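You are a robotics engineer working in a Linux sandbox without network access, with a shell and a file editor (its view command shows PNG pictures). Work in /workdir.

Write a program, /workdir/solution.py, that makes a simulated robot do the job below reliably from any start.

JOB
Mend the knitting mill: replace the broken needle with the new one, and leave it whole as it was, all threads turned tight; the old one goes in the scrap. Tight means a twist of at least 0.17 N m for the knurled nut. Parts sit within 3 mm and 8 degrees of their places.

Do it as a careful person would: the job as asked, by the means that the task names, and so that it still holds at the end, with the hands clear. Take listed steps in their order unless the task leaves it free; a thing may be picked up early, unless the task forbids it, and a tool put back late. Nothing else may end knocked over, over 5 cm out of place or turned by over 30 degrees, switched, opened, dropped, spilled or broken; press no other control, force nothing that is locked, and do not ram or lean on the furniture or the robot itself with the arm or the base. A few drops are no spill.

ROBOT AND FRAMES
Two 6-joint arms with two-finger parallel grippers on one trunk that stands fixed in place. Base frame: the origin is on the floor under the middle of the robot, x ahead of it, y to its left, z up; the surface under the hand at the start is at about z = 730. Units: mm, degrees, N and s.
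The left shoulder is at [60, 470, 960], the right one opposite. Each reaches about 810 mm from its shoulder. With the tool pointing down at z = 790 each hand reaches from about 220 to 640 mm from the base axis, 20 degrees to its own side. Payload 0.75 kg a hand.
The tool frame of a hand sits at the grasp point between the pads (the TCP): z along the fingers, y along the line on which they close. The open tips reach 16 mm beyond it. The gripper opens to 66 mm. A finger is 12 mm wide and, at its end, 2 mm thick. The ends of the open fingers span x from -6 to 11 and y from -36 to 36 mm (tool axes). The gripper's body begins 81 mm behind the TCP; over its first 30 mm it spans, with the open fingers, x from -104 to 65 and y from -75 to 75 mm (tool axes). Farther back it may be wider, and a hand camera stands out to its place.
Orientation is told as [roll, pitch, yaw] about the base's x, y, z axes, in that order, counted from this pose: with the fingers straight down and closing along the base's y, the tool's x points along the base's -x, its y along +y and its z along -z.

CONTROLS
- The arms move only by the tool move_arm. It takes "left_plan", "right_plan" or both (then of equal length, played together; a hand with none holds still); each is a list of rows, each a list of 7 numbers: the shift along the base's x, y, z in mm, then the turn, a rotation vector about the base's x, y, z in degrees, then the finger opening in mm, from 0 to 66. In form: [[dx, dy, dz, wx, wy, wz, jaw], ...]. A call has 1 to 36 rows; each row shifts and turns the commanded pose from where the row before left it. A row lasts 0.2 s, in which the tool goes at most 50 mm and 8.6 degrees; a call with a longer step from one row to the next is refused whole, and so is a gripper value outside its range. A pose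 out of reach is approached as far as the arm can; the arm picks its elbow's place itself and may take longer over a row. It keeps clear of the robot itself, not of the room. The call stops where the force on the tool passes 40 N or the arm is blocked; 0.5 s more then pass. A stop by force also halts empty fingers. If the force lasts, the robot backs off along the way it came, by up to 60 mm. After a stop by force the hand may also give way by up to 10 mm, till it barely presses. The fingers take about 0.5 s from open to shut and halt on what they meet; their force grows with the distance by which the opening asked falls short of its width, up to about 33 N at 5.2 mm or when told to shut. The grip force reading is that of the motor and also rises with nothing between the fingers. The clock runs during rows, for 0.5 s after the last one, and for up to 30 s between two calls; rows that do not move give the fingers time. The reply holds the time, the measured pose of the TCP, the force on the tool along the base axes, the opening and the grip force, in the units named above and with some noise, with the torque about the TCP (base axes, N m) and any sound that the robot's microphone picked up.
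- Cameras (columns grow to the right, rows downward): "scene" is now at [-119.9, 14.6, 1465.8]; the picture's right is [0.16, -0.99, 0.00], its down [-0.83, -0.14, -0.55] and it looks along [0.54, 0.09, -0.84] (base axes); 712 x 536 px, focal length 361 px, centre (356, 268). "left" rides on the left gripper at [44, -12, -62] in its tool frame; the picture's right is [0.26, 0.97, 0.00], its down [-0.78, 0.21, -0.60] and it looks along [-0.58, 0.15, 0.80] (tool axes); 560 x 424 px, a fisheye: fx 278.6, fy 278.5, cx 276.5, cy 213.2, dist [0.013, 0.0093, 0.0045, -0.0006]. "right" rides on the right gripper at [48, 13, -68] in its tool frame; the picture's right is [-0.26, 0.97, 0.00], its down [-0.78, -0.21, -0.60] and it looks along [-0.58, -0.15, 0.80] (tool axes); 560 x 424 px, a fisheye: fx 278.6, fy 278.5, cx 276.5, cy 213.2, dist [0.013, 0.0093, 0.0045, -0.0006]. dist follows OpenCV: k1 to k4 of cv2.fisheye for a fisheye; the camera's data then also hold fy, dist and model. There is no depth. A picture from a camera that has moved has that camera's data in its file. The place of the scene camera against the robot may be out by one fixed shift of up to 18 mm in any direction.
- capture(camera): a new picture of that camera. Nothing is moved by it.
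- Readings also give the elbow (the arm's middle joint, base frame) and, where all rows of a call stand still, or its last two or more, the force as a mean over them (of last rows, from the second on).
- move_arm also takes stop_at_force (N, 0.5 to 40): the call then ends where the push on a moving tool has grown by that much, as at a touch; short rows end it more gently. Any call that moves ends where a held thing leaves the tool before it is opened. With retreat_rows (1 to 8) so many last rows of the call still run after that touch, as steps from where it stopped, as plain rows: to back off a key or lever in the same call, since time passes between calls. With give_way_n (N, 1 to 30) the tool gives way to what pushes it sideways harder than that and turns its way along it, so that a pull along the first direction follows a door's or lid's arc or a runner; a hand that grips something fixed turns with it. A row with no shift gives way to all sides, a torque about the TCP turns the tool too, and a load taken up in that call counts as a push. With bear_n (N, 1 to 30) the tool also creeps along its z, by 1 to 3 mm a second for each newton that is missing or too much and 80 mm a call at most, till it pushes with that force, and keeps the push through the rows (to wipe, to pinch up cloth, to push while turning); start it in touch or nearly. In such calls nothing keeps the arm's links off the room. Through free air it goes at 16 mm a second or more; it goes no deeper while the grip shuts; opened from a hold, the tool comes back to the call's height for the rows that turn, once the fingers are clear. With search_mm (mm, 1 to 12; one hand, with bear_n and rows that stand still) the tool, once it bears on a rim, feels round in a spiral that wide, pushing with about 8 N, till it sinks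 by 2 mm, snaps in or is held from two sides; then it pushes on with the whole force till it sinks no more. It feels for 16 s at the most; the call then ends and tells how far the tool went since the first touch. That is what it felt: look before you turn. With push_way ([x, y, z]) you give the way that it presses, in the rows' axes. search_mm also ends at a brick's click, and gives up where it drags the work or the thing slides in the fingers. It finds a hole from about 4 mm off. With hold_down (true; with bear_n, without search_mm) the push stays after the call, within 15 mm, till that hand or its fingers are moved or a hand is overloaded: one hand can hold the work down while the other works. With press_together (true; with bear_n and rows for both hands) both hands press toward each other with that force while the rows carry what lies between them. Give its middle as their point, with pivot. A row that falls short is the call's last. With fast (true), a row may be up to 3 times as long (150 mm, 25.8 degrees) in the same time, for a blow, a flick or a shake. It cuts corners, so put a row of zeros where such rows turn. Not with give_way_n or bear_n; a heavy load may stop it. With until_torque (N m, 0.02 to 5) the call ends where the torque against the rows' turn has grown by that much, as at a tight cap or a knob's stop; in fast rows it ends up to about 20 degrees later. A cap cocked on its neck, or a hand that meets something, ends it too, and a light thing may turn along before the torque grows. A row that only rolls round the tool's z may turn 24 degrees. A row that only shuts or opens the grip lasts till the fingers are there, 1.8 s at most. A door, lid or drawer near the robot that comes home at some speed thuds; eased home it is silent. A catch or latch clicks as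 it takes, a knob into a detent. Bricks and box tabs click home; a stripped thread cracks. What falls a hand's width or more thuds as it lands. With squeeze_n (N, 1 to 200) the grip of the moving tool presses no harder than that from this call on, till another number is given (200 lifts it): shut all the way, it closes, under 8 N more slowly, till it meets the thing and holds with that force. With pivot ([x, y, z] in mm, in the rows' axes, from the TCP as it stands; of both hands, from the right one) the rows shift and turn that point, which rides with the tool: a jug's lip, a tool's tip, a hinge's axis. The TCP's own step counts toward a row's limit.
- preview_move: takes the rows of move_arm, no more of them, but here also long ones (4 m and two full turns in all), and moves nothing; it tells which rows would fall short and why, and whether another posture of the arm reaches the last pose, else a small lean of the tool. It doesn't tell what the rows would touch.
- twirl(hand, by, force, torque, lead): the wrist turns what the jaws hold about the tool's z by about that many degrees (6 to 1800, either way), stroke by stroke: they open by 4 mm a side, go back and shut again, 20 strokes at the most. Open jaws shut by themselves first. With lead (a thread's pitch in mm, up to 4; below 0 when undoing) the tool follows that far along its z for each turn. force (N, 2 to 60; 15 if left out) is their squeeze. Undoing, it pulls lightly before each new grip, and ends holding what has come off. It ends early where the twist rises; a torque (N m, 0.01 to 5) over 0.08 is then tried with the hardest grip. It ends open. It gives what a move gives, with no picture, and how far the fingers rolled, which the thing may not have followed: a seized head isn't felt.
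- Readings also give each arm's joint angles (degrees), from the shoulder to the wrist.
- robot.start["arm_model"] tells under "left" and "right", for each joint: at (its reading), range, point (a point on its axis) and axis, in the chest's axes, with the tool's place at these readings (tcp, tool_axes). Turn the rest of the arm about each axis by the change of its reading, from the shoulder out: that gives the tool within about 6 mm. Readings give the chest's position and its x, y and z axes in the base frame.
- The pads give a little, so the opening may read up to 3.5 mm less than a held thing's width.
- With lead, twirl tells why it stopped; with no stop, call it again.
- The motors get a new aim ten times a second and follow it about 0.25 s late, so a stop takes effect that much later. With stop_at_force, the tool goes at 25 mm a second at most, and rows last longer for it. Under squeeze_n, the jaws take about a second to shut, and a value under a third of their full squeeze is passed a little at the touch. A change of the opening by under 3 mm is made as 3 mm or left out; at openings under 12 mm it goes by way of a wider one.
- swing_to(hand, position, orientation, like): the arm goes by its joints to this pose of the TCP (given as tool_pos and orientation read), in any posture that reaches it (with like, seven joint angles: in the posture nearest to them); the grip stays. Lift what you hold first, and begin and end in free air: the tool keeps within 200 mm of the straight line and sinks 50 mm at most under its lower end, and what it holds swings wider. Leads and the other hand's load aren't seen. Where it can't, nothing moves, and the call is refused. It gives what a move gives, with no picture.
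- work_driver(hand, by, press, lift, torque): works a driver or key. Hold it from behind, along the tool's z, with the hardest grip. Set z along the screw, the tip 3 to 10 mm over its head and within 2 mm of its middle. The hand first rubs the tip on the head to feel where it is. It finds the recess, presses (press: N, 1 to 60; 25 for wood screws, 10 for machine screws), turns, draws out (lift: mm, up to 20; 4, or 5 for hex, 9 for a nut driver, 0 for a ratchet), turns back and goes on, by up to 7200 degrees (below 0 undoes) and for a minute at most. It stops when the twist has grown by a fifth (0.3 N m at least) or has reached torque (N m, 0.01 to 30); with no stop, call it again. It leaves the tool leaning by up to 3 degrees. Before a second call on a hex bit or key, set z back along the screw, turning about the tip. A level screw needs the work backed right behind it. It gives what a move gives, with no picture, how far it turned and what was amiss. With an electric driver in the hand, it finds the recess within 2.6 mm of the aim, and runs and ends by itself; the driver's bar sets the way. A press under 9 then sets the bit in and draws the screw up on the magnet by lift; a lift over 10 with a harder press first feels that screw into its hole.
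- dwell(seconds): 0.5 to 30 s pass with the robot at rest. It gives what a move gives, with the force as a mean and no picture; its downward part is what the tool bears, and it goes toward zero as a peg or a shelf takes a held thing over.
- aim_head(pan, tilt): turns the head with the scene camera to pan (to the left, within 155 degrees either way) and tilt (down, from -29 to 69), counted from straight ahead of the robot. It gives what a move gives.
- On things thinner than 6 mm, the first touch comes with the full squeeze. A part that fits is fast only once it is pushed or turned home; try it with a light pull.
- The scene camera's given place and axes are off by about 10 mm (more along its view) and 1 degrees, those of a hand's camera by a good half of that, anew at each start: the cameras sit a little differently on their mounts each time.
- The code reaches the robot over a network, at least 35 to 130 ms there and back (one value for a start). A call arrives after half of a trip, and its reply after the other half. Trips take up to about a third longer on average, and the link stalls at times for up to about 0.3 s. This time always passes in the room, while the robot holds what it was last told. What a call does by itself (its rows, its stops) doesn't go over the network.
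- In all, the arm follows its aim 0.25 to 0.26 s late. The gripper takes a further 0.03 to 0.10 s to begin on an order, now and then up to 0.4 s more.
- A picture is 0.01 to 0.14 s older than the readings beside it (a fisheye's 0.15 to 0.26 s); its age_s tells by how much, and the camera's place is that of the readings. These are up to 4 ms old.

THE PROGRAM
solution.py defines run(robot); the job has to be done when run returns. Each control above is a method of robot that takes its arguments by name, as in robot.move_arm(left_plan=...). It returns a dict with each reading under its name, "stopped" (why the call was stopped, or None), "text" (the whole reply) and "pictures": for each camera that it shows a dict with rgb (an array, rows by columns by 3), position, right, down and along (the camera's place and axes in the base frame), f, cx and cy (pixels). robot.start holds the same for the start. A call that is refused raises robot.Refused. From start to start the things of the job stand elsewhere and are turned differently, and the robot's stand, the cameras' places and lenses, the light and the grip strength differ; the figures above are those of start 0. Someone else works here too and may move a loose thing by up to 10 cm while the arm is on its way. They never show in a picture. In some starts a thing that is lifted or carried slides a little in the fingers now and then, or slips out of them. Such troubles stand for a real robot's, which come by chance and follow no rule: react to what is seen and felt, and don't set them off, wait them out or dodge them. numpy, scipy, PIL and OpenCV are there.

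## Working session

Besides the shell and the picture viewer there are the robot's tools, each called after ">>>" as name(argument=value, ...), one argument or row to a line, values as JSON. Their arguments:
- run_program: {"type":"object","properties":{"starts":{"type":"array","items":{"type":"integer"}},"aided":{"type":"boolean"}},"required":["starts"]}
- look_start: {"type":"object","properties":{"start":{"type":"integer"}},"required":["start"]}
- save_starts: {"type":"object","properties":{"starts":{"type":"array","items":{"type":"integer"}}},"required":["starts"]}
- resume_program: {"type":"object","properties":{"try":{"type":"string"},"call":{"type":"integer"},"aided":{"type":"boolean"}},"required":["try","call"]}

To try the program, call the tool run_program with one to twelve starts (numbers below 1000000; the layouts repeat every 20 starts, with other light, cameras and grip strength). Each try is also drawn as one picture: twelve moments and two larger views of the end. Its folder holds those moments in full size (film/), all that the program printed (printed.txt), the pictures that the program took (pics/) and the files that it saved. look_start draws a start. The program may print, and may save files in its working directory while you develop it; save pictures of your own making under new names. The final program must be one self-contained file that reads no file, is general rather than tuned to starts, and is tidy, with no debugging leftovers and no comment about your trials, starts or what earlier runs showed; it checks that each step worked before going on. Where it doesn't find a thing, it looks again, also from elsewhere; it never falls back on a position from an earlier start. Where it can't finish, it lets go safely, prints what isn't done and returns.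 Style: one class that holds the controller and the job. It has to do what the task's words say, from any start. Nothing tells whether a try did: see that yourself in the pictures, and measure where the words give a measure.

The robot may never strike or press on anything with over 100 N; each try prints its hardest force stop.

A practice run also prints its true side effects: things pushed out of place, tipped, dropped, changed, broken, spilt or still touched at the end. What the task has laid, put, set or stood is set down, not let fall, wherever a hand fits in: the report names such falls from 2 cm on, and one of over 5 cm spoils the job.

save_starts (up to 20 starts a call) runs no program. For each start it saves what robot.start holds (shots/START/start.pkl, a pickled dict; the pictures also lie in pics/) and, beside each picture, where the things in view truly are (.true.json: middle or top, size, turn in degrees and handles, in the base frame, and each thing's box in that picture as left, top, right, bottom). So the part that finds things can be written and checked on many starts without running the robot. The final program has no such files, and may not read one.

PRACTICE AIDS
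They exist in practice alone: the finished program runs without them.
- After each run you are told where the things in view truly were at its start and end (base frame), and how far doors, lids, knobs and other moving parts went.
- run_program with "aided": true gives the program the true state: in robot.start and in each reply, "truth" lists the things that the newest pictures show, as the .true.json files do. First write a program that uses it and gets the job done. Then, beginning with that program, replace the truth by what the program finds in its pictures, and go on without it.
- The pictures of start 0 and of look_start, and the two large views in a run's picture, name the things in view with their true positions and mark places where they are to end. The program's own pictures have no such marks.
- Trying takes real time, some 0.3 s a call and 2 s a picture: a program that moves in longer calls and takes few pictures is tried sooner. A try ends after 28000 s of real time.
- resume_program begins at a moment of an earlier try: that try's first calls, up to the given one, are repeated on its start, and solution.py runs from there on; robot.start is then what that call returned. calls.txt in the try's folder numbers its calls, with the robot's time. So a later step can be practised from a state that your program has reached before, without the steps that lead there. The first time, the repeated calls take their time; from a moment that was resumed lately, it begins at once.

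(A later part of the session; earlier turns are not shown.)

```bash
cd /workdir && cat src/d_core.py src/e_move.py
```

```text
class Trouble(Exception):
    """A step didn't work out."""


class Mender:
    """The controller and the job."""

    def __init__(self, robot):
        self.robot, self.reply = robot, robot.start
        self.rng = np.random.default_rng(0)
        self.arms = {hand: Record(command=self.read(hand), offset=np.zeros(6), way=np.zeros(6), jaw=66.0,
                                  lags=np.zeros((2, 6)), adrift=True) for hand in HANDS}
        self.eyes = {hand: inv(self.read(hand)) @ self.given(robot.start["pictures"][hand]) for hand in HANDS}
        self.eyes["scene"] = np.eye(4)
        self.gains = {camera: np.ones(3) for camera in self.eyes}
        self.things = make_things()
        self.slot = self.latest = self.table = None
        self.sound, self.mishaps = "", 0
        self.sheet = np.full(len(GRID[1]) - 1, 600.0)
        keys = [("arm", hand) for hand in HANDS] + [("eye", camera) for camera in self.eyes]
        keys += [("thing", name) for name in self.things]
        self.block = {key: slice(6 * i, 6 * i + 6) for i, key in enumerate(keys)}
        self.cov = np.zeros((6 * len(keys),) * 2)
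        for hand in HANDS:
            self.doubt("arm", hand, [1.5, 1.5, 1.5, 2.5, 2, 2])
            self.doubt("eye", hand, [4, 4, 9, 0.5, 0.5, 0.5])
        self.doubt("eye", "scene", [12, 12, 20, 1, 1, 1])

    # What is known

    @staticmethod
    def given(picture):
        U, _, V = np.linalg.svd(np.c_[picture["right"], picture["down"], picture["along"]])
        return pose(picture["position"], U @ V)

    def read(self, hand):
        turned = Rotation.from_euler("xyz", self.reply[hand + "_orientation"], degrees=True).as_matrix()
        return pose(self.reply[hand + "_tool_pos"], turned) @ DOWN

    def joints(self, hand):
        return inverse(hand, self.read(hand))

    def opening(self, hand):
        return self.reply[hand + "_opening"]

    def where(self, name):
        """True pose of a hand's tool or of a thing."""
        if name in HANDS:
            return forward(name, self.joints(name) + self.arms[name].offset)
        thing = self.things[name]
        return self.where(thing.parent) @ thing.T if thing.parent else thing.T

    def known(self, name):
        return name in (None, *HANDS) or self.things[name].T is not None and self.known(self.things[name].parent)

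    def parts_on(self, parent):
        return [name for name, thing in self.things.items() if thing.parent == parent and thing.T is not None]

    def doubt(self, kind, name, sigma, frame=np.eye(4)):
        """Allow for unknown shifts and turns of this size, along and about the axes of a frame."""
        J = np.array([untwist(frame @ D @ inv(frame)) for D in twist(0.01 * np.diag(sigma))]).T / 0.01
        self.cov[self.block[kind, name], self.block[kind, name]] += J @ J.T

    def settle(self, name, parent, T, sigma=np.zeros(6)):
        """Note where a thing is now: on the table (no parent), in a hand or on another thing."""
        thing, block = self.things[name], self.block["thing", name]
        thing.parent, thing.T = parent, T
        self.cov[block], self.cov[:, block] = 0, 0
        self.doubt("thing", name, sigma)

    def loosen(self, name, shift, angle):
        """Allow for a thing having slid on the table, between the pads or in its seat."""
        thing = self.things[name]
        if thing.parent is None:
            self.doubt("thing", name, [shift, shift, 0, 0, 0, angle], pose((0, 0, 0), thing.T[:3, :3].T))
        elif thing.parent in HANDS:
            self.doubt("thing", name, np.repeat([shift, angle], 3) * [0.2, 0.07, 0.2, 0.2, 0.5, 0.2], inv(thing.T))
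            self.doubt("thing", name, [0, 0, 0.6 * shift, 0, 0, 0], inv(self.where(name)))
        else:
            self.doubt("thing", name, np.repeat([shift / 4, angle / 2], 3))

    def nudge(self, key, d):
        kind, name = key
        if kind == "arm":
            self.arms[name].offset = self.arms[name].offset + d
        elif kind == "eye":
            self.eyes[name] = self.eyes[name] @ twist(d)
        else:
            self.things[name].T = self.things[name].T @ twist(d)

    def viewpoint(self, shot):
        return (self.where(shot.camera) if shot.camera in HANDS else shot.given) @ self.eyes[shot.camera]

    def seen_from(self, shot, name):
        return inv(self.viewpoint(shot)) @ self.where(name)

    def sensitivity(self, shot, name):
        """Change of a thing's pose in a picture with each of the unknowns."""
        keys, link = {("eye", shot.camera), ("arm", shot.camera)}, name
        while link:
            keys.add(("arm" if link in HANDS else "thing", link))
            link = None if link in HANDS else self.things[link].parent
        back, J = inv(self.seen_from(shot, name)), np.zeros((6, len(self.cov)))
        for key in sorted(keys & set(self.block)):
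            for k, d in enumerate(0.01 * np.eye(6)):
                self.nudge(key, d)
                J[:, self.block[key].start + k] = untwist(back @ self.seen_from(shot, name)) / 0.01
                self.nudge(key, -d)
        return J

    def expected(self, shot, name):
        J = self.sensitivity(shot, name)
        return self.seen_from(shot, name), J @ self.cov @ J.T + np.diag(FIT_NOISE ** 2)

    def fuse(self, shot, name, fit):
        """Iterated Kalman update with a fitted pose."""
        soften = np.linalg.inv(np.eye(6) + fit.info * FIT_NOISE ** 2)
        info, pull, done = soften @ fit.info, soften @ fit.pull, np.zeros(len(self.cov))
        for _ in range(3):
            J = self.sensitivity(shot, name)
            gain = self.cov @ J.T @ np.linalg.inv(np.eye(6) + info @ J @ self.cov @ J.T)
            total = gain @ (pull - info @ (untwist(inv(fit.T) @ self.seen_from(shot, name)) - J @ done))
            for key, block in self.block.items():
                if total[block].any():
                    self.nudge(key, total[block] - done[block])
            done = total
        self.cov -= gain @ info @ J @ self.cov
        self.cov = (self.cov + self.cov.T) / 2

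    # Seeing

    def capture(self, camera):
        return self.develop(camera, self.robot.capture(camera=camera)["pictures"][camera])

    def develop(self, camera, picture):
        """Balance a picture's colours on the green table."""
        shot = Record(camera=camera, lens=picture, given=self.given(picture), rgb=np.float32(picture["rgb"]),
                      likeness=None, maps={})
        C = put(inv(self.viewpoint(shot)), np.mgrid[280:600:8, -300:400:8, TABLE_Z:TABLE_Z + 1].reshape(3, -1).T)
        C = C[in_view(shot, C)]
        C = C[cast(self.split(shot, None)[1], unit(C))[1] == GREEN]
        if len(C) > 150:
            rgb = sample(cv2.blur(shot.rgb, (5, 5)), project(picture, C)[None])[0]
            green = -tones(rgb)[:, 1:].sum(1)
            self.gains[camera] = TABLE_RGB / np.median(rgb[green >= np.percentile(green, 80) - 0.15], 0).clip(5)
        shot.rgb = shot.rgb * np.float32(self.gains[camera])
        return shot

    def split(self, shot, name):
        """The shapes that move with a thing, in its frame, and all other shapes, in the camera's frame."""
        back = inv(self.viewpoint(shot))
        shapes = {hand: finger_shape(self.opening(hand)) + palm_shape() * (hand != shot.camera) for hand in HANDS}
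        shapes.update({n: thing.shape for n, thing in self.things.items()})
        own = [(shapes.pop(name), np.eye(4))] if name else []
        if name in self.things:
            own += [(shapes.pop(part), self.things[part].T) for part in self.parts_on(name)]
        return own, [(shape, back @ self.where(n)) for n, shape in shapes.items() if self.known(n)]

    def measure(self, shot, name, T, cov):
        """Best fit of a thing near the pose T in the camera's frame."""
        own, others = self.split(shot, name)
        fit = refine(shot, own, T, others, T, cov)
        corners = corners_of(own[0][0])[::3]
        jitter = T @ twist(self.rng.multivariate_normal(np.zeros(6), cov, 12))
        pixels = project(shot.lens, put(T, corners))
        spread = np.mean([norm(project(shot.lens, put(D, corners)) - pixels) for D in jitter])
        if spread > 3 and (fit.share < 0.8 or name in HANDS):
            other = refine(shot, own, search(shot, own, T, others, cov, self.rng), others, T, cov)
            fit = max(fit, other, key=lambda f: f.score)
        return fit

    def sight(self, shot, name, least=FAIR_FIT):
        """Find a thing near where it is thought to be, and learn from that; gives the fit or None."""
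        T, cov = self.expected(shot, name)
        fit = self.measure(shot, name, T, cov)
        jump = untwist(inv(T) @ fit.T)
        far = jump @ np.linalg.solve(cov, jump) > 30
        if name in self.things and (fit.share < SURE_FIT or far):
            before = self.cov.copy()
            self.loosen(name, 12, 7)
            wider = self.measure(shot, name, *self.expected(shot, name))
            if wider.share > GOOD_FIT and (wider.share > fit.share + 0.1 and wider.count > fit.count or far):
                fit = wider
            else:
                self.cov = before
        if fit.share < least:
            return None
        self.fuse(shot, name, fit)
        return fit

    def spot(self, shot, name, headings=(), ground=GREEN):
        """Find a thing anywhere on the table, or on the ring, in any way that it can rest."""
        thing, eye, level = self.things[name], self.viewpoint(shot), LEVELS[ground]
        own, others = self.split(shot, name)
        colour = PINK if name == "mill" and "ring" in self.parts_on(name) else thing.shape[0].colour
        marks = np.concatenate([put(T, s.corners) for shape, T in own for s in shape if s.colour == colour])
        middle, size = (marks.min(0) + marks.max(0)) / 2, np.ptp(marks, axis=0)
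        rests = [pose(-put(rest, middle) * [1, 1, 0]) @ rest for rest in thing.rests]
        plane = np.moveaxis(np.mgrid[170:680:3.0, -520:560:3.0, 0:1], 0, -1)[:, :, 0]
        C = put(inv(eye), plane + UP * (level + put(rests[-1], middle)[2]))
        hidden = cast(others + [(PLATFORM, inv(eye))], unit(C.reshape(-1, 3)))[1].reshape(C.shape[:2]) != ground
        if shot.camera in HANDS:
            bare = sample(colour_map(shot, ground, 0.5), project(shot.lens, C)) > 0.4
            hidden |= ~ndimage.binary_dilation(bare, iterations=6) | (norm(C) > 450)
            hidden |= ~ndimage.binary_erosion(self.table, iterations=3)[cells_of(plane.clip([320, -999, 0]))]
        hidden |= plane[..., 0] > np.interp(plane[..., 1], GRID[1][1:], self.sheet)
        image = sample(colour_map(shot, colour, 0.5), project(shot.lens, C))
        image *= in_view(shot, C) & ~ndimage.binary_dilation(hidden)
        width = np.median(size) / 9 + 1
        blob = np.subtract(*[ndimage.gaussian_filter(image, k * width, mode="constant") for k in (1, 2.5)])
        peaks = np.argwhere((blob == ndimage.maximum_filter(blob, int(3 * width))) & (blob > 0.03))

        def sweep(point, span, keep):
            """Fits for the best few of all rests and headings round a point of the table."""
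            place = inv(eye) @ pose(point)
            shifts = twist(np.mgrid[-span:span:11j, -span:span:11j, 0:1, 0:1, 0:1, -12:12:5j].reshape(6, -1).T)
            guesses = []
            for rest in rests:
                for yaw in headings or range(0, thing.period if abs(rest[2, 2]) > 0.9 else 360, 30):
                    edge = outline(shot, own, place @ turn("z", yaw) @ rest, others)
                    if (edge.a != edge.b).sum() >= 8:
                        cloud = place @ turn("z", yaw) @ shifts @ rest
                        score = rate(shot, edge, cloud, 2)
                        guesses.append((score.max(), cloud[score.argmax()], rest))
            for _, T, rest in sorted(guesses, key=lambda g: -g[0])[:keep]:
                self.settle(name, None, eye @ T)
                self.loosen(name, 4, 5)
                yield self.measure(shot, name, *self.expected(shot, name)), rest

        fits = [f for i, j in sorted(peaks, key=lambda p: -blob[tuple(p)])[:3]
                for f in sweep(plane[i, j] + UP * level, 8 + size.max() / 6, 1)]
        if fits:
            fit, rest = max(fits, key=lambda f: f[0].score)
            fits += sweep(np.r_[(eye @ fit.T @ inv(rest))[:2, 3], level], 8, 4)
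            fit, rest = max(fits, key=lambda f: f[0].score)
        if not fits or fit.share < GOOD_FIT:
            self.settle(name, None, None)
            return False
        place = eye @ fit.T @ inv(rest)
        yaw = heading(place)
        if name == "ring":
            yaw += 180 * round((heading(thing.last) - yaw) / 180)
        self.settle(name, None, flat(*place[:2, 3], level, yaw) @ rest)
        self.loosen(name, 30, 20)
        self.fuse(shot, name, fit)
        return True

    # Moving

    def anchor(self, hand):
        """Set the robot's commanded pose, which it never tells, to a known one. The hand has to be in free air."""
        arm, q = self.arms[hand], self.joints(hand)
        T = forward(hand, q + lags(q).mean(0))
        place = T[:3, 3].round(1)
        angles = Rotation.from_matrix((T @ DOWN)[:3, :3]).as_euler("xyz", degrees=True).round(1)
        self.reply = self.robot.swing_to(hand=hand, position=place.tolist(), orientation=angles.tolist(),
                                         like=self.reply[hand + "_joint angles"])
        arm.command = pose(place, Rotation.from_euler("xyz", angles, degrees=True).as_matrix()) @ DOWN
        arm.lags, arm.adrift = np.zeros((2, 6)), False

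    def play(self, hand, aims, rest=2, turn_step=8):
        """Send the tool through the poses of these joint aims; False if the robot stopped short."""
        arm, rows = self.arms[hand], []
        command = arm.command
        for goal in [forward(hand, aim) for aim in aims]:
            d = gap(command, goal)
            for remaining in range(int(max(norm(d[:3]) / 45, norm(d[3:]) / turn_step)) + 1, 0, -1):
                rows.append((gap(command, goal) / remaining).round(1))
                command = moved(command, rows[-1])
        rows += [np.zeros(6)] * rest
        for plan in [rows[first:first + 36] for first in range(0, len(rows), 36)]:
            before = self.joints(hand)
            self.reply = self.robot.move_arm(**{hand + "_plan": [[*row.tolist(), arm.jaw] for row in plan]})
            self.sound = self.reply.get("heard") or self.sound
            self.doubt("arm", hand, 0.04 * np.sqrt(np.abs(self.joints(hand) - before) / [10, 10, 10, 10, 10, 100]))
            short = re.search(r"row (\d+): .*?short by ([\d.]+) mm and ([\d.]+) degrees", self.reply["text"])
            if short:
                *plan, row = plan[:int(short[1])]
                missing = (float(short[2]) + float(short[3])) / max(norm(row[:3]) + norm(row[3:]), 0.1)
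                plan, arm.adrift = [*plan, row * max(1 - missing, 0)], True
            for row in plan:
                arm.command = moved(arm.command, row)
            if self.reply["stopped"]:
                for side in HANDS:
                    self.arms[side].command, self.arms[side].adrift = self.read(side), True
            if short or self.reply["stopped"]:
                return False
        return True

    def follow(self, hand, path, push=None, rest=2):
        """Lead the joints through true angles, with the aims set ahead by their lag and by a downward push."""
        arm, q, aims = self.arms[hand], self.joints(hand), []
        flex = -(push or 0) * jacobian(hand, path[-1], np.zeros(3))[2] * 0.18 / np.pi / STIFFNESS
        for wanted in np.array(path) - arm.offset:
            turning = np.abs(wanted - q) > 0.05
            arm.way, q = np.where(turning, np.sign(wanted - q), arm.way), np.where(turning, wanted, q)
            sides = (1 + np.outer([-1, 1], arm.way)) / 2
            aims.append(wanted + (sides * (lags(wanted) + arm.lags)).sum(0) + flex)
        done = self.play(hand, aims, rest)
        if done and push is None:
            miss = (wanted - self.joints(hand)).clip(-1.5, 1.5)
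            arm.lags = arm.lags + (0.2 + 0.8 * sides) * miss * np.where(np.abs(miss) > 0.5, 0.7, 0.35)
        return done

    def roll(self, hand, angle):
        """Turn the wrist alone to an angle."""
        aim = inverse(hand, self.arms[hand].command)
        angles = np.linspace(aim[5], angle, int(abs(angle - aim[5]) / 23) + 2)[1:]
        return self.play(hand, [np.r_[aim[:5], a] for a in angles], turn_step=23.5)

    def line(self, hand, T, step=20.0, push=None, rest=2):
        start = self.where(hand)
        d = gap(start, T)
        count = int(max(norm(d[:3]) / step, norm(d[3:]) / 6)) + 1
        path = [inverse(hand, moved(start, d * k / count)) for k in range(count + 1)]
        if min(map(leeway, path)) < min(-4, leeway(path[0]) - 2):
            raise Trouble(f"the {hand} hand can't reach")
        return self.follow(hand, path[1:], push=push, rest=rest)

    def reach(self, hand, T, tolerance, point=np.eye(4), tries=6):
        """Correct the tool's pose till a point that it carries is within the tolerance."""
        for _ in range(tries):
            miss = gap(self.where(hand) @ point, T @ point) * [1, 1, 0.4, 0.8, 0.8, 0.8]
            if max(norm(miss[:3]), norm(miss[3:])) < tolerance:
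                return True
            self.line(hand, T)
        return False

    def jaws(self, hand, opening):
        self.arms[hand].jaw = float(opening)
        self.play(hand, [], rest=4)

    def room(self, hand, opening, ignore=(), carried=None, other=None):
        """A function that tells how far the hand at a pose, with what it carries, keeps from everything else."""
        carried = {name: self.things[name].T for name in self.parts_on(hand)} if carried is None else carried
        mine = [(hand_shape(opening), np.eye(4))] + [(self.things[name].shape, T) for name, T in carried.items()]
        fixed = [(thing.shape, self.where(name)) for name, thing in self.things.items()
                 if self.known(name) and name not in (*ignore, *carried) and thing.parent != hand]
        if partner(hand) not in ignore:
            fixed.append((hand_shape(self.opening(partner(hand))), self.where(partner(hand))))
        fixed = [(shape, inv(T), put(T, skin(shape))) for shape, T in fixed + (other or [])]
        corners = np.concatenate([put(T, s.corners) for shape, T in mine for s in shape])

        def clearance(tool):
            tips, back = put(tool, corners), inv(tool)
            height = tips[:, 2] - TABLE_Z
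            sheet = np.interp(tips[:, 1], GRID[1][1:], self.sheet) + 0.2 * height - tips[:, 0]
            least = distance(PLATFORM, tips, min(height.min(), np.maximum(sheet - 10, height - 280).min(), 60))
            for shape, into, points in fixed:
                least = distance(shape, put(into, tips), least)
                for own, T in mine:
                    least = distance(own, put(inv(T) @ back, points), least)
            return least
        return clearance

    def travel(self, hand, T):
        """Go to a pose in free air: out into the open, across in as low an arch as keeps clear, and in again."""
        clearance = self.room(hand, max(self.opening(hand), self.arms[hand].jaw))
        if self.arms[hand].adrift and clearance(self.where(hand)) > 15:
            self.anchor(hand)
        if leeway(inverse(hand, T)) < -2:
            raise Trouble(f"the {hand} hand can't reach")
        (*out, start), (*into, end) = way_out(hand, self.where(hand), clearance), way_out(hand, T, clearance)
        for (margin, slack), lift in product(((28, 3), (16, 4), (8, 5), (2, 7)), (0, 8, 16, 26, 38)):
            if keeps_clear(clearance, [forward(hand, q) for q in arch(start, end, lift, 6)], margin, slack):
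                if not self.follow(hand, [*out, *arch(start, end, lift), *into[::-1]][1:]):
                    raise Trouble(f"the {hand} arm was stopped on its way")
                return
        raise Trouble(f"the {hand} hand has no clear way")

    def withdraw(self, hand):
        """Take a hand to its own side, out of the other's way and out of the head's view."""
        side = np.sign(SHOULDER[hand][1])
        T = flat(290, 400 * side, 1010, -15 * side) @ DOWN
        if norm(gap(self.where(hand), T)[:3]) > 40:
            self.travel(hand, T)

    def face(self, hand, target, away, swing, slant=0):
        """Point the hand at a place, leaning by about the slant, so that its camera has a clear view of it."""
        clearance = self.room(hand, 66)
        for extra, lean in product((0, 40, 90, 140), sorted(range(0, 61, 12), key=lambda a: abs(a - slant))):
            T = grasp(target, bearing(hand, target), lean) @ turn("z", -swing) @ pose((0, 0, -away - extra))
            if leeway(inverse(hand, T)) > 12 and clearance(T) > 45:
                return self.travel(hand, T)
        raise Trouble(f"the {hand} hand has no place to look from")
```

```bash
cd /workdir && cat src/b_parts.py src/c_vis.py
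```

```text
def needle_shape(colour):
    """Origin at the foot of the shank, x towards the butt; only a whole needle, which is white, has a hook."""
    pieces = [(-4, 4, 0, 52.3), (-4, -0.9, 52.3, 72), (4, 12, 29, 33.5)] + [(-0.9, 3.5, 64, 72)] * (colour == WHITE)
    return [box(colour, x0, x1, 2.45, z0, z1) for x0, x1, z0, z1 in pieces]


def mill_shape(empty_slot=None):
    """Origin on the table under the middle of the ring, x towards the yarn guide."""
    cylinder = [63.4 * turn("z", a)[:2, 0] for a in range(15, 360, 30)]
    solids = [tube(PURPLE, 0, 0, 68, 78.4, 0, 84), plate(CREAM, cylinder, 10, 78), box(PURPLE, 87.2, 109, 10.8, 58, 84)]
    for side in (-1, 1):
        solids += [box(PURPLE, 75, 105.7, 12.7, 63.5, 84, turn("z", 90 * side)),
                   tube(STEEL, 0, 94 * side, 0, 3, 84, 99, False)]
    return solids + [hull(WHITE, put(slot_pose(k), s.corners)) for k in range(12) if k != empty_slot
                     for s in needle_shape(WHITE)]


def ring_shape():
    lugs = [box(PINK, 75, 106, 13, 0, 6, turn("z", a)) for a in (90, 270)]
    tabs = [box(PINK, 71.3, 76.8, 13.6, 6, 27.5, turn("z", a)) for a in (40, 220)]
    return [tube(PINK, 0, 0, 56.6, 80, 0, 6)] + lugs + tabs


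def nut_shape():
    return [tube(BLACK, 0, 0, 0, 11.5, 11.5, 20), tube(BLACK, 0, 0, 0, 7.5, 0, 11.5)]


def guide_shape():
    return [box(TEAL, -7.6, 7.6, 7.6, 20.3, 62), box(TEAL, -6.1, 6.1, 6.1, 0, 20.3),
            box(TEAL, -34, -7.6, 5.7, 47.8, 55), tube(TEAL, -34, 0, 2.8, 7, 47.8, 55)]


def rounded(half_length, half_width, radius):
    corner = [(half_length - radius + radius * np.cos(a), half_width - radius + radius * np.sin(a))
              for a in np.radians([0, 30, 60, 90])]
    return [(sx * x, sy * y) for sx, sy in ((1, 1), (-1, 1), (-1, -1), (1, -1)) for x, y in corner[::sx * sy]]


def plate(colour, outline, z0, z1):
    n = len(outline)
    return prism(colour, outline, z0, z1, edges=[(k + i, k + (i + 1) % n) for k in (0, n) for i in range(n)])


def stand_shape():
    return [plate(WOOD, rounded(40, 30, 8), 0, 7.5), box(WOOD, -11, 11, 9.5, 7.5, 28, edges=[])]


def tray_shape():
    outer, inner = rounded(63.4, 43.8, 11), rounded(60.4, 40.8, 8)
    walls = [prism(RED, [outer[i - 1], outer[i], inner[i], inner[i - 1]], 0, 27, edges=[(0, 1), (4, 5)])
             for i in range(len(outer))]
    return [prism(RED, inner, 0, 3, edges=[])] + walls


def finger_shape(opening):
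    solids = []
    for side in (-1, 1):
        blade = [(8.4, 0, 16), (8.4, 1.84, 16), (-1.45, -0.08, 15.8), (-26.9, 7.06, -54), (18.4, 6.28, -38),
                 (18.9, 26, -38), (-23.9, 22, -54), (-0.95, 2.84, 14.8)]
        knuckle = [(x, y, z) for y in (6.5, 27.5) for x, z in
                   ((19.8, -38), (24.8, -43), (26.3, -50), (25.3, -56), (19.8, -60), (-27.2, -58), (-27.2, -53))]
        root = [(x, y, z) for x in (-18, 20) for y in (7, 28) for z in (-95, -58)]
        for corners, edges in ((blade, [(0, 2), (2, 3), (1, 5), (0, 4)]), (knuckle, []), (root, [])):
            solids.append(hull(FINGER, (np.array(corners) + [0, opening / 2, 0]) * [1, side, 1], edges))
    return solids


def palm_shape():
    return [box(FINGER, -24, 30, 75, -122, -81), box(FINGER, -32, 36, 36, -215, -81),
            box(FINGER, -106, -24, 23, -136, -94), box(FINGER, 26, 66, 26, -92, -60)]


def hand_shape(opening):
    return finger_shape(opening) + palm_shape()


def slot_pose(k):
    return turn("z", 30 * k) @ pose((50, 0, 50))


def grasp(point, yaw, lean):
    """Pose of a tool that points down at a point, leaning back from the direction yaw."""
    return flat(*point, yaw) @ turn("y", -lean) @ DOWN


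def cells_of(points):
    """Where points lie in a map of the table."""
    return tuple(np.digitize(points[..., k], GRID[k][1:-1]) for k in (0, 1))


def corners_of(shape):
    return np.concatenate([s.corners for s in shape])


def lying(shape, tilt, spin):
    """Pose in which a shape touches a level surface, its top tilted towards x, to fall flat round the origin."""
    T, corners = turn("y", tilt) @ turn("z", spin), corners_of(shape)
    return pose((-corners[:, 2].max() / 2 * (tilt % 180 > 0), 0, -put(T, corners)[:, 2].min())) @ T


def pinch(point, yaw, lean):
    """Like grasp, but with the ends of the fingers at the point."""
    return grasp(point, yaw, lean) @ pose((-3.5, 0, -16))


def low_pinches(rests, heights, floor):
    """Grasps of a fallen part at these heights of its axis, with the ends of the fingers just over the table."""
    grasps = []
    for rest, z, yaw, lean in product(rests, heights, (0, 180), (-35, 0, 35)):
        G = pinch(put(rest, (0, 0, z)), yaw, lean)
        grasps.append(inv(rest) @ G @ pose((0, 0, (floor - put(G, FINGERS)[:, 2].min()) / G[2, 2])))
    return grasps


def side_grasps(heights):
    """Grasps that leave the top of a part to the other hand."""
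    return [pinch((0, 0, z), yaw, lean) @ pose((0, 0, 5))
            for z, yaw, lean in product(heights, (0, 180), (90, -90, 135, -135))]


def describe(shape, rests=(np.eye(4),), period=360, tilts=(), spare=(), pinches=(), push=2, play=1, **handling):
    """The record of a thing.

    rests: its ways to rest on the table; period: the turn after which it looks the same.
    lays: poses in which it may be let go, upright or at one of the tilts, each with the rest that follows.
    grasps: those that can fit it; spare: those for handing it over; pinches: those for picking it up after a fall.
    widths: what the fingers read when they hold it; opening: how far they open for it.
    clear, mouth, inside: heights over its seat at which it is free, enters the seat, and is surely in.
    push: how hard it may be pressed to enter; play: how far askew it may lie after a fall on its seat.
    parent, T: what it is on and its pose there; seats, last: where to look for it once it is lost.
    """
    lays = [(rest, rest) for rest in rests]
    lays += [(lying(shape, tilt, spin), rests[spin < 0]) for tilt in tilts for spin in (90, -90, 0, -180)]
    return Record(shape=shape, rests=rests, period=period, lays=lays, spare=spare, pinches=pinches, push=push,
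                  play=play, parent=None, T=None, seats=[], last=None, **handling)


def make_guide():
    rests = [lying(guide_shape(), 90, spin) for spin in (90, -90, 0)]
    grasps = [grasp((0, 0, 54), yaw, lean) for yaw in (0, 180) for lean in range(-16, 50, 8)]
    return describe(guide_shape(), rests, tilts=(62, 45), grasps=grasps, spare=side_grasps([8, 27]),
                    pinches=low_pinches(rests, [10, 40], 4), widths=[12, 15], opening=28, clear=20, mouth=20, inside=15)


def make_ring():
    grasps = [turn("z", tab) @ grasp((74, 0, 28), yaw, lean)
              for tab in (220, 40) for yaw in (90, -90) for lean in range(0, 50, 8)]
    return describe(ring_shape(), period=180, grasps=grasps, widths=[5], opening=13, clear=38, mouth=15, inside=7,
                    push=0, play=3)


def make_nut():
    rests, yaws = [lying(nut_shape(), tilt, 0) for tilt in (0, 90, 180)], range(0, 360, 30)
    grasps = [grasp((0, 0, 24), yaw, 0) for yaw in yaws]
    spare = [pinch((0, 0, 7), yaw, 180) for yaw in yaws] + side_grasps([4, 16])
    pinches = low_pinches(rests[1:2], [3], 3)
    pinches += [pinch((0, 0, 15), yaw, lean) @ pose((0, 0, 6)) for yaw in yaws for lean in (-30, 30)]
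    return describe(nut_shape(), rests, period=30, grasps=grasps, spare=spare, pinches=pinches,
                    widths=[14.5, 22], opening=38, clear=9, mouth=9, inside=6.5)


def make_needle(colour):
    rests = [lying(needle_shape(colour), 90, spin) for spin in (90, -90, 180)]
    grasps = [grasp((0, 0, 58), yaw, lean) for yaw in (0, 180) for lean in range(-16, 60, 8)]
    grasps += [pinch((0, 0, 44), yaw, lean) for yaw in (90, -90) for lean in range(-24, 33, 8)]
    return describe(needle_shape(colour), rests, tilts=(90, 62, 45, 30), grasps=grasps, spare=side_grasps([9, 26]),
                    pinches=low_pinches(rests, [14, 44], 1), widths=[4.5, 7.5], opening=16,
                    clear=28, mouth=28, inside=22)


def make_things():
    return {"mill": describe(mill_shape()), "stand": describe(stand_shape(), period=180),
            "tray": describe(tray_shape(), period=180), "guide": make_guide(), "ring": make_ring(),
            "left nut": make_nut(), "right nut": make_nut(),
            "old needle": make_needle(ORANGE), "new needle": make_needle(WHITE)}


FINGERS = corners_of(finger_shape(0))
NUTS = ("left nut", "right nut")
HOME = {"ring": pose((0, 0, 84)), "left nut": pose((0, 94, 90)), "right nut": pose((0, -94, 90)),
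        "guide": pose((98, 0, 64))}
IN_STAND = [flat(0, 0, 8, yaw) for yaw in (0, 180)]
LEVELS = {GREEN: TABLE_Z, PINK: TABLE_Z + 90}
PLATFORM = [box(FINGER, -200, 185, 600, 760, 836)]
NEAREST_NUT = 228.0
PITCH, THREAD, STROKE, MOST_STROKES = 1.0, 6.0, 165, 12
HOLDS = (8, 11, 14)  # N, with which a hand holds the mill down while the other one pulls
SNUG = 0.17  # N m as read, which with the wrist's friction is up to 0.1 more than a nut gets
TIGHT = {3: 0.35, 8: 0.29, 12: 0.25}  # N m as read, on average over so many steps
CELL = 5.0
GRID = [np.arange(190, 761, CELL), np.arange(-560, 561, CELL)]
FIT_NOISE = np.array([0.15, 0.15, 0.15, 0.1, 0.1, 0.1])
FAIR_FIT, GOOD_FIT, SURE_FIT = 0.38, 0.5, 0.65


# Pictures

def tones(rgb):
    """Brightness, redness and blueness, all logarithmic."""
    x = np.log(np.asarray(rgb, np.float32) + 20)
    return np.stack([x.mean(-1), x[..., 0] - x[..., 1], x[..., 2] - x[..., 1]], -1)


TABLE_RGB = np.array([75, 104, 86])
TONE = np.float32([(4.66, -.26, -.16), (5.2, .25, .07), (4.4, .33, .26), (4.75, -.62, -.06), (4.95, -.05, -.15),
                   (5.2, -.05, -.09), (4.7, .14, -.56), (4.35, -.07, -.03), (5, .09, -.35), (4.48, .59, -.14),
                   (5.2, -.08, -.05), (4.15, -.05, -.06)])
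SPREAD = np.float32([(.6, .11, .08), (.6, .12, .07), (.55, .16, .14), (.55, .19, .08), (.7, .07, .07), (.5, .07, .07),
                     (.55, .09, .19), (.45, .07, .07), (.5, .08, .12), (.5, .2, .09), (.7, .08, .08), (.5, .07, .07)])


def likeness(tone, colour):
    return (1 + (((tone - TONE[colour]) / SPREAD[colour]) ** 2).sum(-1) / 6) ** -3


def project(lens, P):
    if "dist" in lens:
        r = np.maximum(norm(P[..., :2]), 1e-6)
        a = np.arctan2(r, P[..., 2])
        scale = a * np.polyval([*lens["dist"][::-1], 1], a * a) / r
    else:
        scale = 1 / np.maximum(P[..., 2], 1e-6)
    return P[..., :2] * scale[..., None] * [lens["f"], lens.get("fy", lens["f"])] + [lens["cx"], lens["cy"]]


def rays_through(lens, pixels):
    xy = (pixels - [lens["cx"], lens["cy"]]) / [lens["f"], lens.get("fy", lens["f"])]
    if "dist" not in lens:
        return unit(np.c_[xy, np.ones(len(xy))])
    a = r = norm(xy)
    for _ in range(5):
        a = r / np.polyval([*lens["dist"][::-1], 1], a * a)
    return np.c_[unit(xy) * np.sin(a)[:, None], np.cos(a)]


def in_view(shot, P):
    size = np.array(shot.rgb.shape[1::-1])
    off = np.abs(project(shot.lens, P) - size / 2)
    return (P[..., 2] > 5) & (off < size / 2 - 5).all(-1) & (norm(off) < (300 if "dist" in shot.lens else np.inf))


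def sample(image, pixels):
    return cv2.remap(image, np.float32(pixels), None, cv2.INTER_LINEAR, borderMode=cv2.BORDER_REPLICATE)


def colour_map(shot, colour, blur):
    """How well each pixel matches a colour, compared with the colour that suits it best."""
    if shot.likeness is None:
        tone = tones(cv2.GaussianBlur(shot.rgb, (0, 0), 0.8))
        every = np.array([likeness(tone, c) for c in range(len(TONE))])
        shot.likeness = every / (every.max(0) + 0.05)
    return cv2.GaussianBlur(shot.likeness[colour], (0, 0), blur)


def outline(shot, own, T, others, spacing=4.0):
    """Samples of the visible edges of a thing at pose T: its points, their pixels, normals and side colours."""
    lens, eye, lines = shot.lens, inv(T)[:3, 3], []
    for solids, inner in own:
        for s in solids:
            lines.append(put(inner, s.lines))
            if s.planes is None and len(s.lines):
                v = (put(inv(inner), eye) - s.centre)[:2]
                a = np.arctan2(v[1], v[0]) + np.array([-1, 1]) * np.arccos(min(1, s.r1 / norm(v)))
                sides = s.centre[:2] + s.r1 * np.c_[np.cos(a), np.sin(a)]
                lines.append(put(inner, [[(*xy, s.z0), (*xy, s.z1)] for xy in sides]))
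    lines = np.concatenate(lines)
    P, tangent = along(lines, norm(lines[:, 1] - lines[:, 0]) / norm(lines.mean(1) - eye) * lens["f"] / spacing)
    C = put(T, P)
    far, pixels = norm(C), project(lens, C)
    tangent = project(lens, put(T, P + 0.2 * tangent)) - pixels
    keep = in_view(shot, C) & (norm(tangent) * far / lens["f"] > 0.05)
    P, far, pixels, normal = P[keep], far[keep], pixels[keep], unit(tangent[keep])[:, ::-1] * [-1, 1]
    probes = pixels + np.array([-1.3, -0.08, 0.08, 1.3])[:, None, None] * normal
    scene = [(solids, T @ inner) for solids, inner in own] + others
    depth, colour, facing, owner = [x.reshape(4, len(P), *x.shape[1:])
                                    for x in cast(scene, rays_through(lens, probes.reshape(-1, 2)))]
    slack = 0.6 + 0.004 * far
    seen = ((np.abs(depth[1:3] - far) < slack) & (owner[1:3] < len(own))).any(0) & (depth[1:3].min(0) > far - slack)
    seen &= (colour[0] == colour[1]) & (colour[2] == colour[3])
    seen &= (colour[1] != colour[2]) | ((facing[1] * facing[2]).sum(1) < 0.7)
    seen &= ~np.isin(colour[1:3], (BLACK, FINGER)).all(0)
    return Record(points=P[seen], pixels=pixels[seen], normal=normal[seen], a=colour[1, seen], b=colour[2, seen])


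def match(shot, edge, reach):
    """Offset along each sample's normal to the likeliest edge in the picture, and a weight for it."""
    t = np.arange(-reach - 2, reach + 2.01, 0.5)
    line = edge.pixels[:, None] + t[:, None] * edge.normal[:, None]
    profile = np.mean([sample(shot.rgb, line + k * edge.normal[:, None, ::-1] * [1, -1]) for k in (-1.2, 0, 1.2)], 0)
    tone, a, b = tones(profile), edge.a[:, None], edge.b[:, None]
    before, after = tone[:, :-8], tone[:, 8:]
    slope = norm(profile[:, 6:-2] + profile[:, 5:-3] - profile[:, 3:-5] - profile[:, 2:-6])
    like = np.maximum(likeness(before, a), 0.15 * (a == GREEN)) * np.maximum(likeness(after, b), 0.15 * (b == GREEN))
    right_way = (a == b) | (((after - before) * (TONE[b] - TONE[a]) * [1, 6, 6]).sum(-1) > 0)
    peak = slope >= ndimage.maximum_filter1d(slope, 3, mode="constant", cval=np.inf)
    faint = 6 + 0.22 * np.exp((before + after)[..., 0] / 2)
    score = peak * right_way * np.sqrt(like) * slope ** 2 / (slope ** 2 + faint ** 2)
    t, i = t[4:-4], np.arange(len(line))
    k = (score * np.exp(-0.5 * (t / reach) ** 2)).argmax(1).clip(1, len(t) - 2)
    lo, mid, hi = slope[i, k - 1], slope[i, k], slope[i, k + 1]
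    offset = t[k] + 0.5 * np.clip(0.5 * (lo - hi) / np.minimum(lo - 2 * mid + hi, -1e-6), -1, 1)
    return offset, np.clip(2.5 * score[i, k], 0, 1) * (score[i, k] > 0.05) * np.where(edge.a == edge.b, 0.4, 1)


def refine(shot, own, T, others, prior, cov, reaches=(7, 4, 2.5, 2.5)):
    """Fit a thing's pose to the edges; share tells what part of its outline the picture confirms."""
    stiff = np.linalg.inv(cov)
    for reach in reaches:
        edge = outline(shot, own, T, others, 4.0 if reach > 3 else 3.0)
        border = edge.a != edge.b
        if border.sum() < 8:
            return Record(T=T, share=0.0, count=0, score=0.0)
        offset, weight = match(shot, edge, reach)
        goal = edge.pixels + offset[:, None] * edge.normal
        for scale in (0.6, 0.4, 0.3, 0.3):
            pixels = project(shot.lens, put(T, edge.points))
            J = np.array([((project(shot.lens, put(T @ D, edge.points)) - pixels) * edge.normal).sum(1)
                          for D in twist(1e-3 * np.eye(6))]).T / 1e-3
            rest = ((goal - pixels) * edge.normal).sum(1)
            w = weight / (1 + (rest / (scale * reach)) ** 2) ** 2 / (0.4 * reach) ** 2
            info, pull = J.T @ (J * w[:, None]), J.T @ (w * rest)
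            step = np.linalg.solve(info + stiff, pull - stiff @ untwist(inv(prior) @ T))
            T = T @ twist(step)
    good = (weight > 0.2) & (np.abs(rest) < 0.8 + 0.2 * shot.lens["f"] / norm(put(T, edge.points)))
    return Record(T=T, share=good[border].mean(), count=good[border].sum(), score=rate(shot, edge, T[None], 1.5)[0],
                  info=info, pull=pull - info @ step, points=edge.points[border], good=good[border])


def rate(shot, edge, poses, width):
    """How well the colours on both sides of the edge samples agree with each of the poses; rare colours count more."""
    i = np.flatnonzero(edge.a != edge.b)
    pair = np.minimum(edge.a[i], edge.b[i]) * len(TONE) + np.maximum(edge.a[i], edge.b[i])
    i = i[np.argsort(pair, kind="stable")]
    ends = np.cumsum(np.bincount(pair)[np.sort(pair)] ** -0.5)
    i = i[np.searchsorted(ends, np.linspace(0, ends[-1], min(2 * len(i), 180)))]
    a, b, score = edge.a[i], edge.b[i], np.zeros(len(poses))
    pixels = project(shot.lens, edge.points[i] @ poses[:, :3, :3].transpose(0, 2, 1) + poses[:, None, :3, 3])
    for colour in set(a) | set(b):
        if (colour, width) not in shot.maps:
            shot.maps[colour, width] = colour_map(shot, colour, 0.6 * width)
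        image, k = shot.maps[colour, width], (a == colour) | (b == colour)
        side = np.where(a[k] == colour, -width, width)[:, None] * edge.normal[i[k]]
        contrast = sample(image, pixels[:, k] + side) - sample(image, pixels[:, k] - side)
        score += contrast.sum(1) * (0.4 if colour == GREEN else 1)
    return score / len(i)


def search(shot, own, T, others, cov, rng):
    """Narrow a cloud of poses round T down to the one whose outline suits the colours best."""
    edge = outline(shot, own, T, others)
    if (edge.a != edge.b).sum() < 8:
        return T
    cloud = rng.multivariate_normal(np.zeros(6), cov, 2500)
    best = T
    for width in (5, 4, 3, 2, 2):
        order = np.argsort(-rate(shot, edge, T @ twist(cloud), width))
        best, elite = T @ twist(cloud[order[0]]), cloud[order[:25]]
        scatter = rng.multivariate_normal(np.zeros(6), 0.6 * np.cov(elite.T) + 0.01 * cov, 700)
        cloud = np.r_[elite, elite[rng.integers(0, 10, 700)] + scatter]
    return best
```

```bash
cd /workdir && cat dev/t71.py; cat dev/s_drop.py; cat dev/build.py; cat dev/full.py; cat dev/mock.py; ls runs | tail -30
```

```text
from tools import *
def shares(fit):
    out=[]
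    for k in range(12):
        p=put(inv(slot_pose(k)),fit.points); near=(norm(p[:,:2])<5.5)&(p[:,2]>int(sys.argv[1]))
        out.append('%3d/%-2d'%(fit.good[near].sum(),near.sum()))
    return ' '.join(out)
for run,idx in [('040_start405',(51,-1,57)),('040_start408',(43,-1))]+[(f'040_start{s}',(4,6)) for s in (400,401,402,403,404,406,407,409,312,318)]:
    log=load(run)
    for i in idx:
        m,shot=revive(log,i); f=Mender.sight(m,shot,'mill'); print(run[-3:],'%2d'%i,shares(f))
def script(m):
    rng = np.random.default_rng(int(abs(sum(m.reply['left_tool_pos']) + sum(m.reply['right_orientation'])) * 10) + _SEED)
    keys = ['turn_guide_aside guide', 'undo_nut left nut', 'undo_nut right nut', 'take_ring_off ring', 'scrap_needle old needle', 'fit_needle new needle', 'fit_ring ring', 'do_up_nut left nut', 'do_up_nut right nut', 'fit_guide guide']
    plan = {keys[i]: rng.choice(['lift', 'mid', 'mid', 'end']) for i in rng.choice(10, _N, replace=False, p=_W / _W.sum())}
    note('PLAN', plan); now = Record(key=None, armed=None)
    attempt, lift, follow = m.attempt, m.lift, m.follow
    def drop(hand):
        name = m.parts_on(hand)[0]; note('DROP', now.key, now.armed, m.where(name)[:3, 3].round(0)); print('DROP', now.key, now.armed, m.where(name)[:3, 3].round(0)); now.armed = None
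        m.jaws(hand, m.opening(hand) + 8); m.jaws(hand, 0); m.mark('drop')
    def attempt2(step, name):
        now.key, now.armed = step.__name__ + ' ' + name, None; return attempt(step, name)
    def lift2(hand, name, *a):
        r = lift(hand, name, *a)
        if r and now.key in plan:
            now.armed = plan.pop(now.key)
            if now.armed == 'lift': drop(hand); m.check_grip(hand, name)
        return r
    def follow2(hand, path, *a, **k):
        import sys
        if now.armed and m.parts_on(hand) and sys._getframe(1).f_code.co_name == 'travel':
            n = max(1, int(len(path) * rng.uniform(0.25, 0.7))) if now.armed == 'mid' else len(path)
            follow(hand, path[:n], *a, **k); drop(hand); return False
        return follow(hand, path, *a, **k)
    m.attempt, m.lift, m.follow = attempt2, lift2, follow2
    m.work()
_SEED, _N, _W = 0, 3, np.ones(10)
# build.py script [run mark [k]]
import sys,glob,pickle,base64,zlib,ast
src=''.join(open(f).read() for f in sorted(glob.glob('/workdir/src/[a-z]_*.py')))+open('/workdir/dev/wrap.py').read()+open(sys.argv[1]).read()
if len(sys.argv)>2:
    f=sorted(glob.glob(f'/workdir/runs/{sys.argv[2]}*/log.pkl'))[0]
    log=pickle.load(open(f,'rb')); ms=[x for x in log['marks'] if x[0]==sys.argv[3] or str(x[1])==sys.argv[3]]
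    tag,n,st=ms[int(sys.argv[4]) if len(sys.argv)>4 else 0]
    src+='\n_RESUME[:]=[%d,%r]\n'%(n,base64.b64encode(zlib.compress(pickle.dumps(st))).decode())
    src+='_SKIP[:]=%r\n'%([x[0] for x in log['marks'] if x[1]<=n]+log.get('skip',[]))
    print('resume',f.split('/')[-2],'call',n)
ast.parse(src); open('/workdir/solution.py','w').write(src)
def script(m): m.work()
import sys; sys.path.insert(0,'dev')
from tools import *
import tools, sol
class Fake:
    class Refused(Exception): pass
    def __init__(s):
        s.start=_ST=tools._ST; s.r={k:v for k,v in _ST.items() if k!='pictures'}; s.n=0
        s.cmd={h:pose(s.r[h+'_tool_pos'],Rotation.from_euler('xyz',s.r[h+'_orientation'],degrees=True).as_matrix())@DOWN for h in HANDS}; s.way={h:np.zeros(6) for h in HANDS}; s.q={h:inverse(h,s.cmd[h]) for h in HANDS}
    def out(s,h=None):
        s.r=dict(s.r); s.r['t']+=1; s.r['stopped']=None; s.r['text']=''; s.n+=1
        if h:
            a=inverse(h,s.cmd[h]); L=lags(a); s.q[h]=np.clip(s.q[h],a-L[1],a-L[0]); T=forward(h,s.q[h])
            s.r[h+'_tool_pos']=T[:3,3]; s.r[h+'_orientation']=Rotation.from_matrix((T@DOWN)[:3,:3]).as_euler('xyz',degrees=True)
        return s.r
    def move_arm(s,**k):
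        h='left' if 'left_plan' in k else 'right'; rows=np.array(k[h+'_plan']); assert 1<=len(rows)<=36
        for r in rows:
            assert norm(r[:3])<=50 and norm(r[3:6])<=24 and 0<=r[6]<=66; s.cmd[h]=moved(s.cmd[h],r[:6]); s.out(h); s.n-=1
        r=s.out(h); r[h+'_opening']=rows[-1][6]; return r
    def swing_to(s,hand,position,orientation,like):
        s.cmd[hand]=pose(position,Rotation.from_euler('xyz',orientation,degrees=True).as_matrix())@DOWN; return s.out(hand)
    def aim_head(s,pan,tilt): r=s.out(); r['head pan, tilt']=[pan,tilt]; return r
    def dwell(s,seconds): return s.out()
    def capture(s,camera): s.n+=1; return dict(pictures={camera:tools._ST['pictures'][camera]})
def mock(L,fail=()):
    truth=layout2(L); fail=list(fail)
    class M(Dev):
        def develop(s,camera,picture): return Record(camera=camera,lens=picture,given=s.given(picture),rgb=np.float32(picture['rgb']),likeness=None,maps={})
        def sight(s,shot,name,*a):
            if fail and fail[0][0]==name and s.robot.n>=fail[0][1]: fail.pop(0); return False
            return True
        def measure(s,shot,name,*a): return Record(share=1,count=30+15*s.things[name].T[0,0])
        def spot(s,shot,name,headings=(),ground=0):
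            if name in ('mill','tray','stand'): s.settle(name,None,truth.things[name].T,np.ones(6))
            else: s.settle(name,None,flat(*s.things[name].last[:2,3],730,s.rng.uniform(0,360) if len(s.things[name].rests)>1 else 0)@s.things[name].rests[s.rng.integers(len(s.things[name].rests))],np.ones(6))
            return True
        def orange_slots(s,shot): return np.eye(12)[5]
        def map_table(s): s.table=truth.table
        def in_tray(s,shot): return True
        def holding(s,hand,name):
            if fail and fail[0][0]=='drop '+name and s.robot.n>=fail[0][1] and s.things[name].parent==hand:
                fail[0]=('gone',0); s.things[name].seats=[]; return False
            if fail and fail[0][0]=='gone': fail.pop(0); s.things[name].seats=[]; return False
            return True
        def tighten(s,hand,name):
            s.reply[hand+'_moment']=[0,0,0.4*(s.nut_height(name)<1)]; return super().tighten(hand,name)
        def press(s,hand,P,force):
            r=True; s.sound='snap' if force==6 and s.things['old needle'].parent=='tray' else 'pop'; return r
        def save(s): pass
        def fetch(s,name,*a):
            w=super().fetch(name,*a)
            if name=='ring': print('ring goal',round(heading(w.goal)),round(w.merit))
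            return w
    m=M(Fake()); tools._LOG.clear(); t0=time.time(); m.work(); print('layout',L,'calls',m.robot.n,'cpu',round(time.time()-t0)); return m
if __name__=='__main__':
    for a in sys.argv[1:]:
        a=eval(a); a=a if isinstance(a,tuple) else (a,)
        mock(a[0],a[1:]); print('\n'.join(l[:200] for l in tools._LOG if 'TROUBLE' in l))
036_start308
036_start309
036_start310
036_start311
037_start312
037_start313
037_start314
037_start315
037_start316
037_start317
037_start318
037_start319
037_start322
037_start327
037_start331
037_start342
038_start318
039_start318
040_start312
040_start318
040_start400
040_start401
040_start402
040_start403
040_start404
040_start405
040_start406
040_start407
040_start408
040_start409
```

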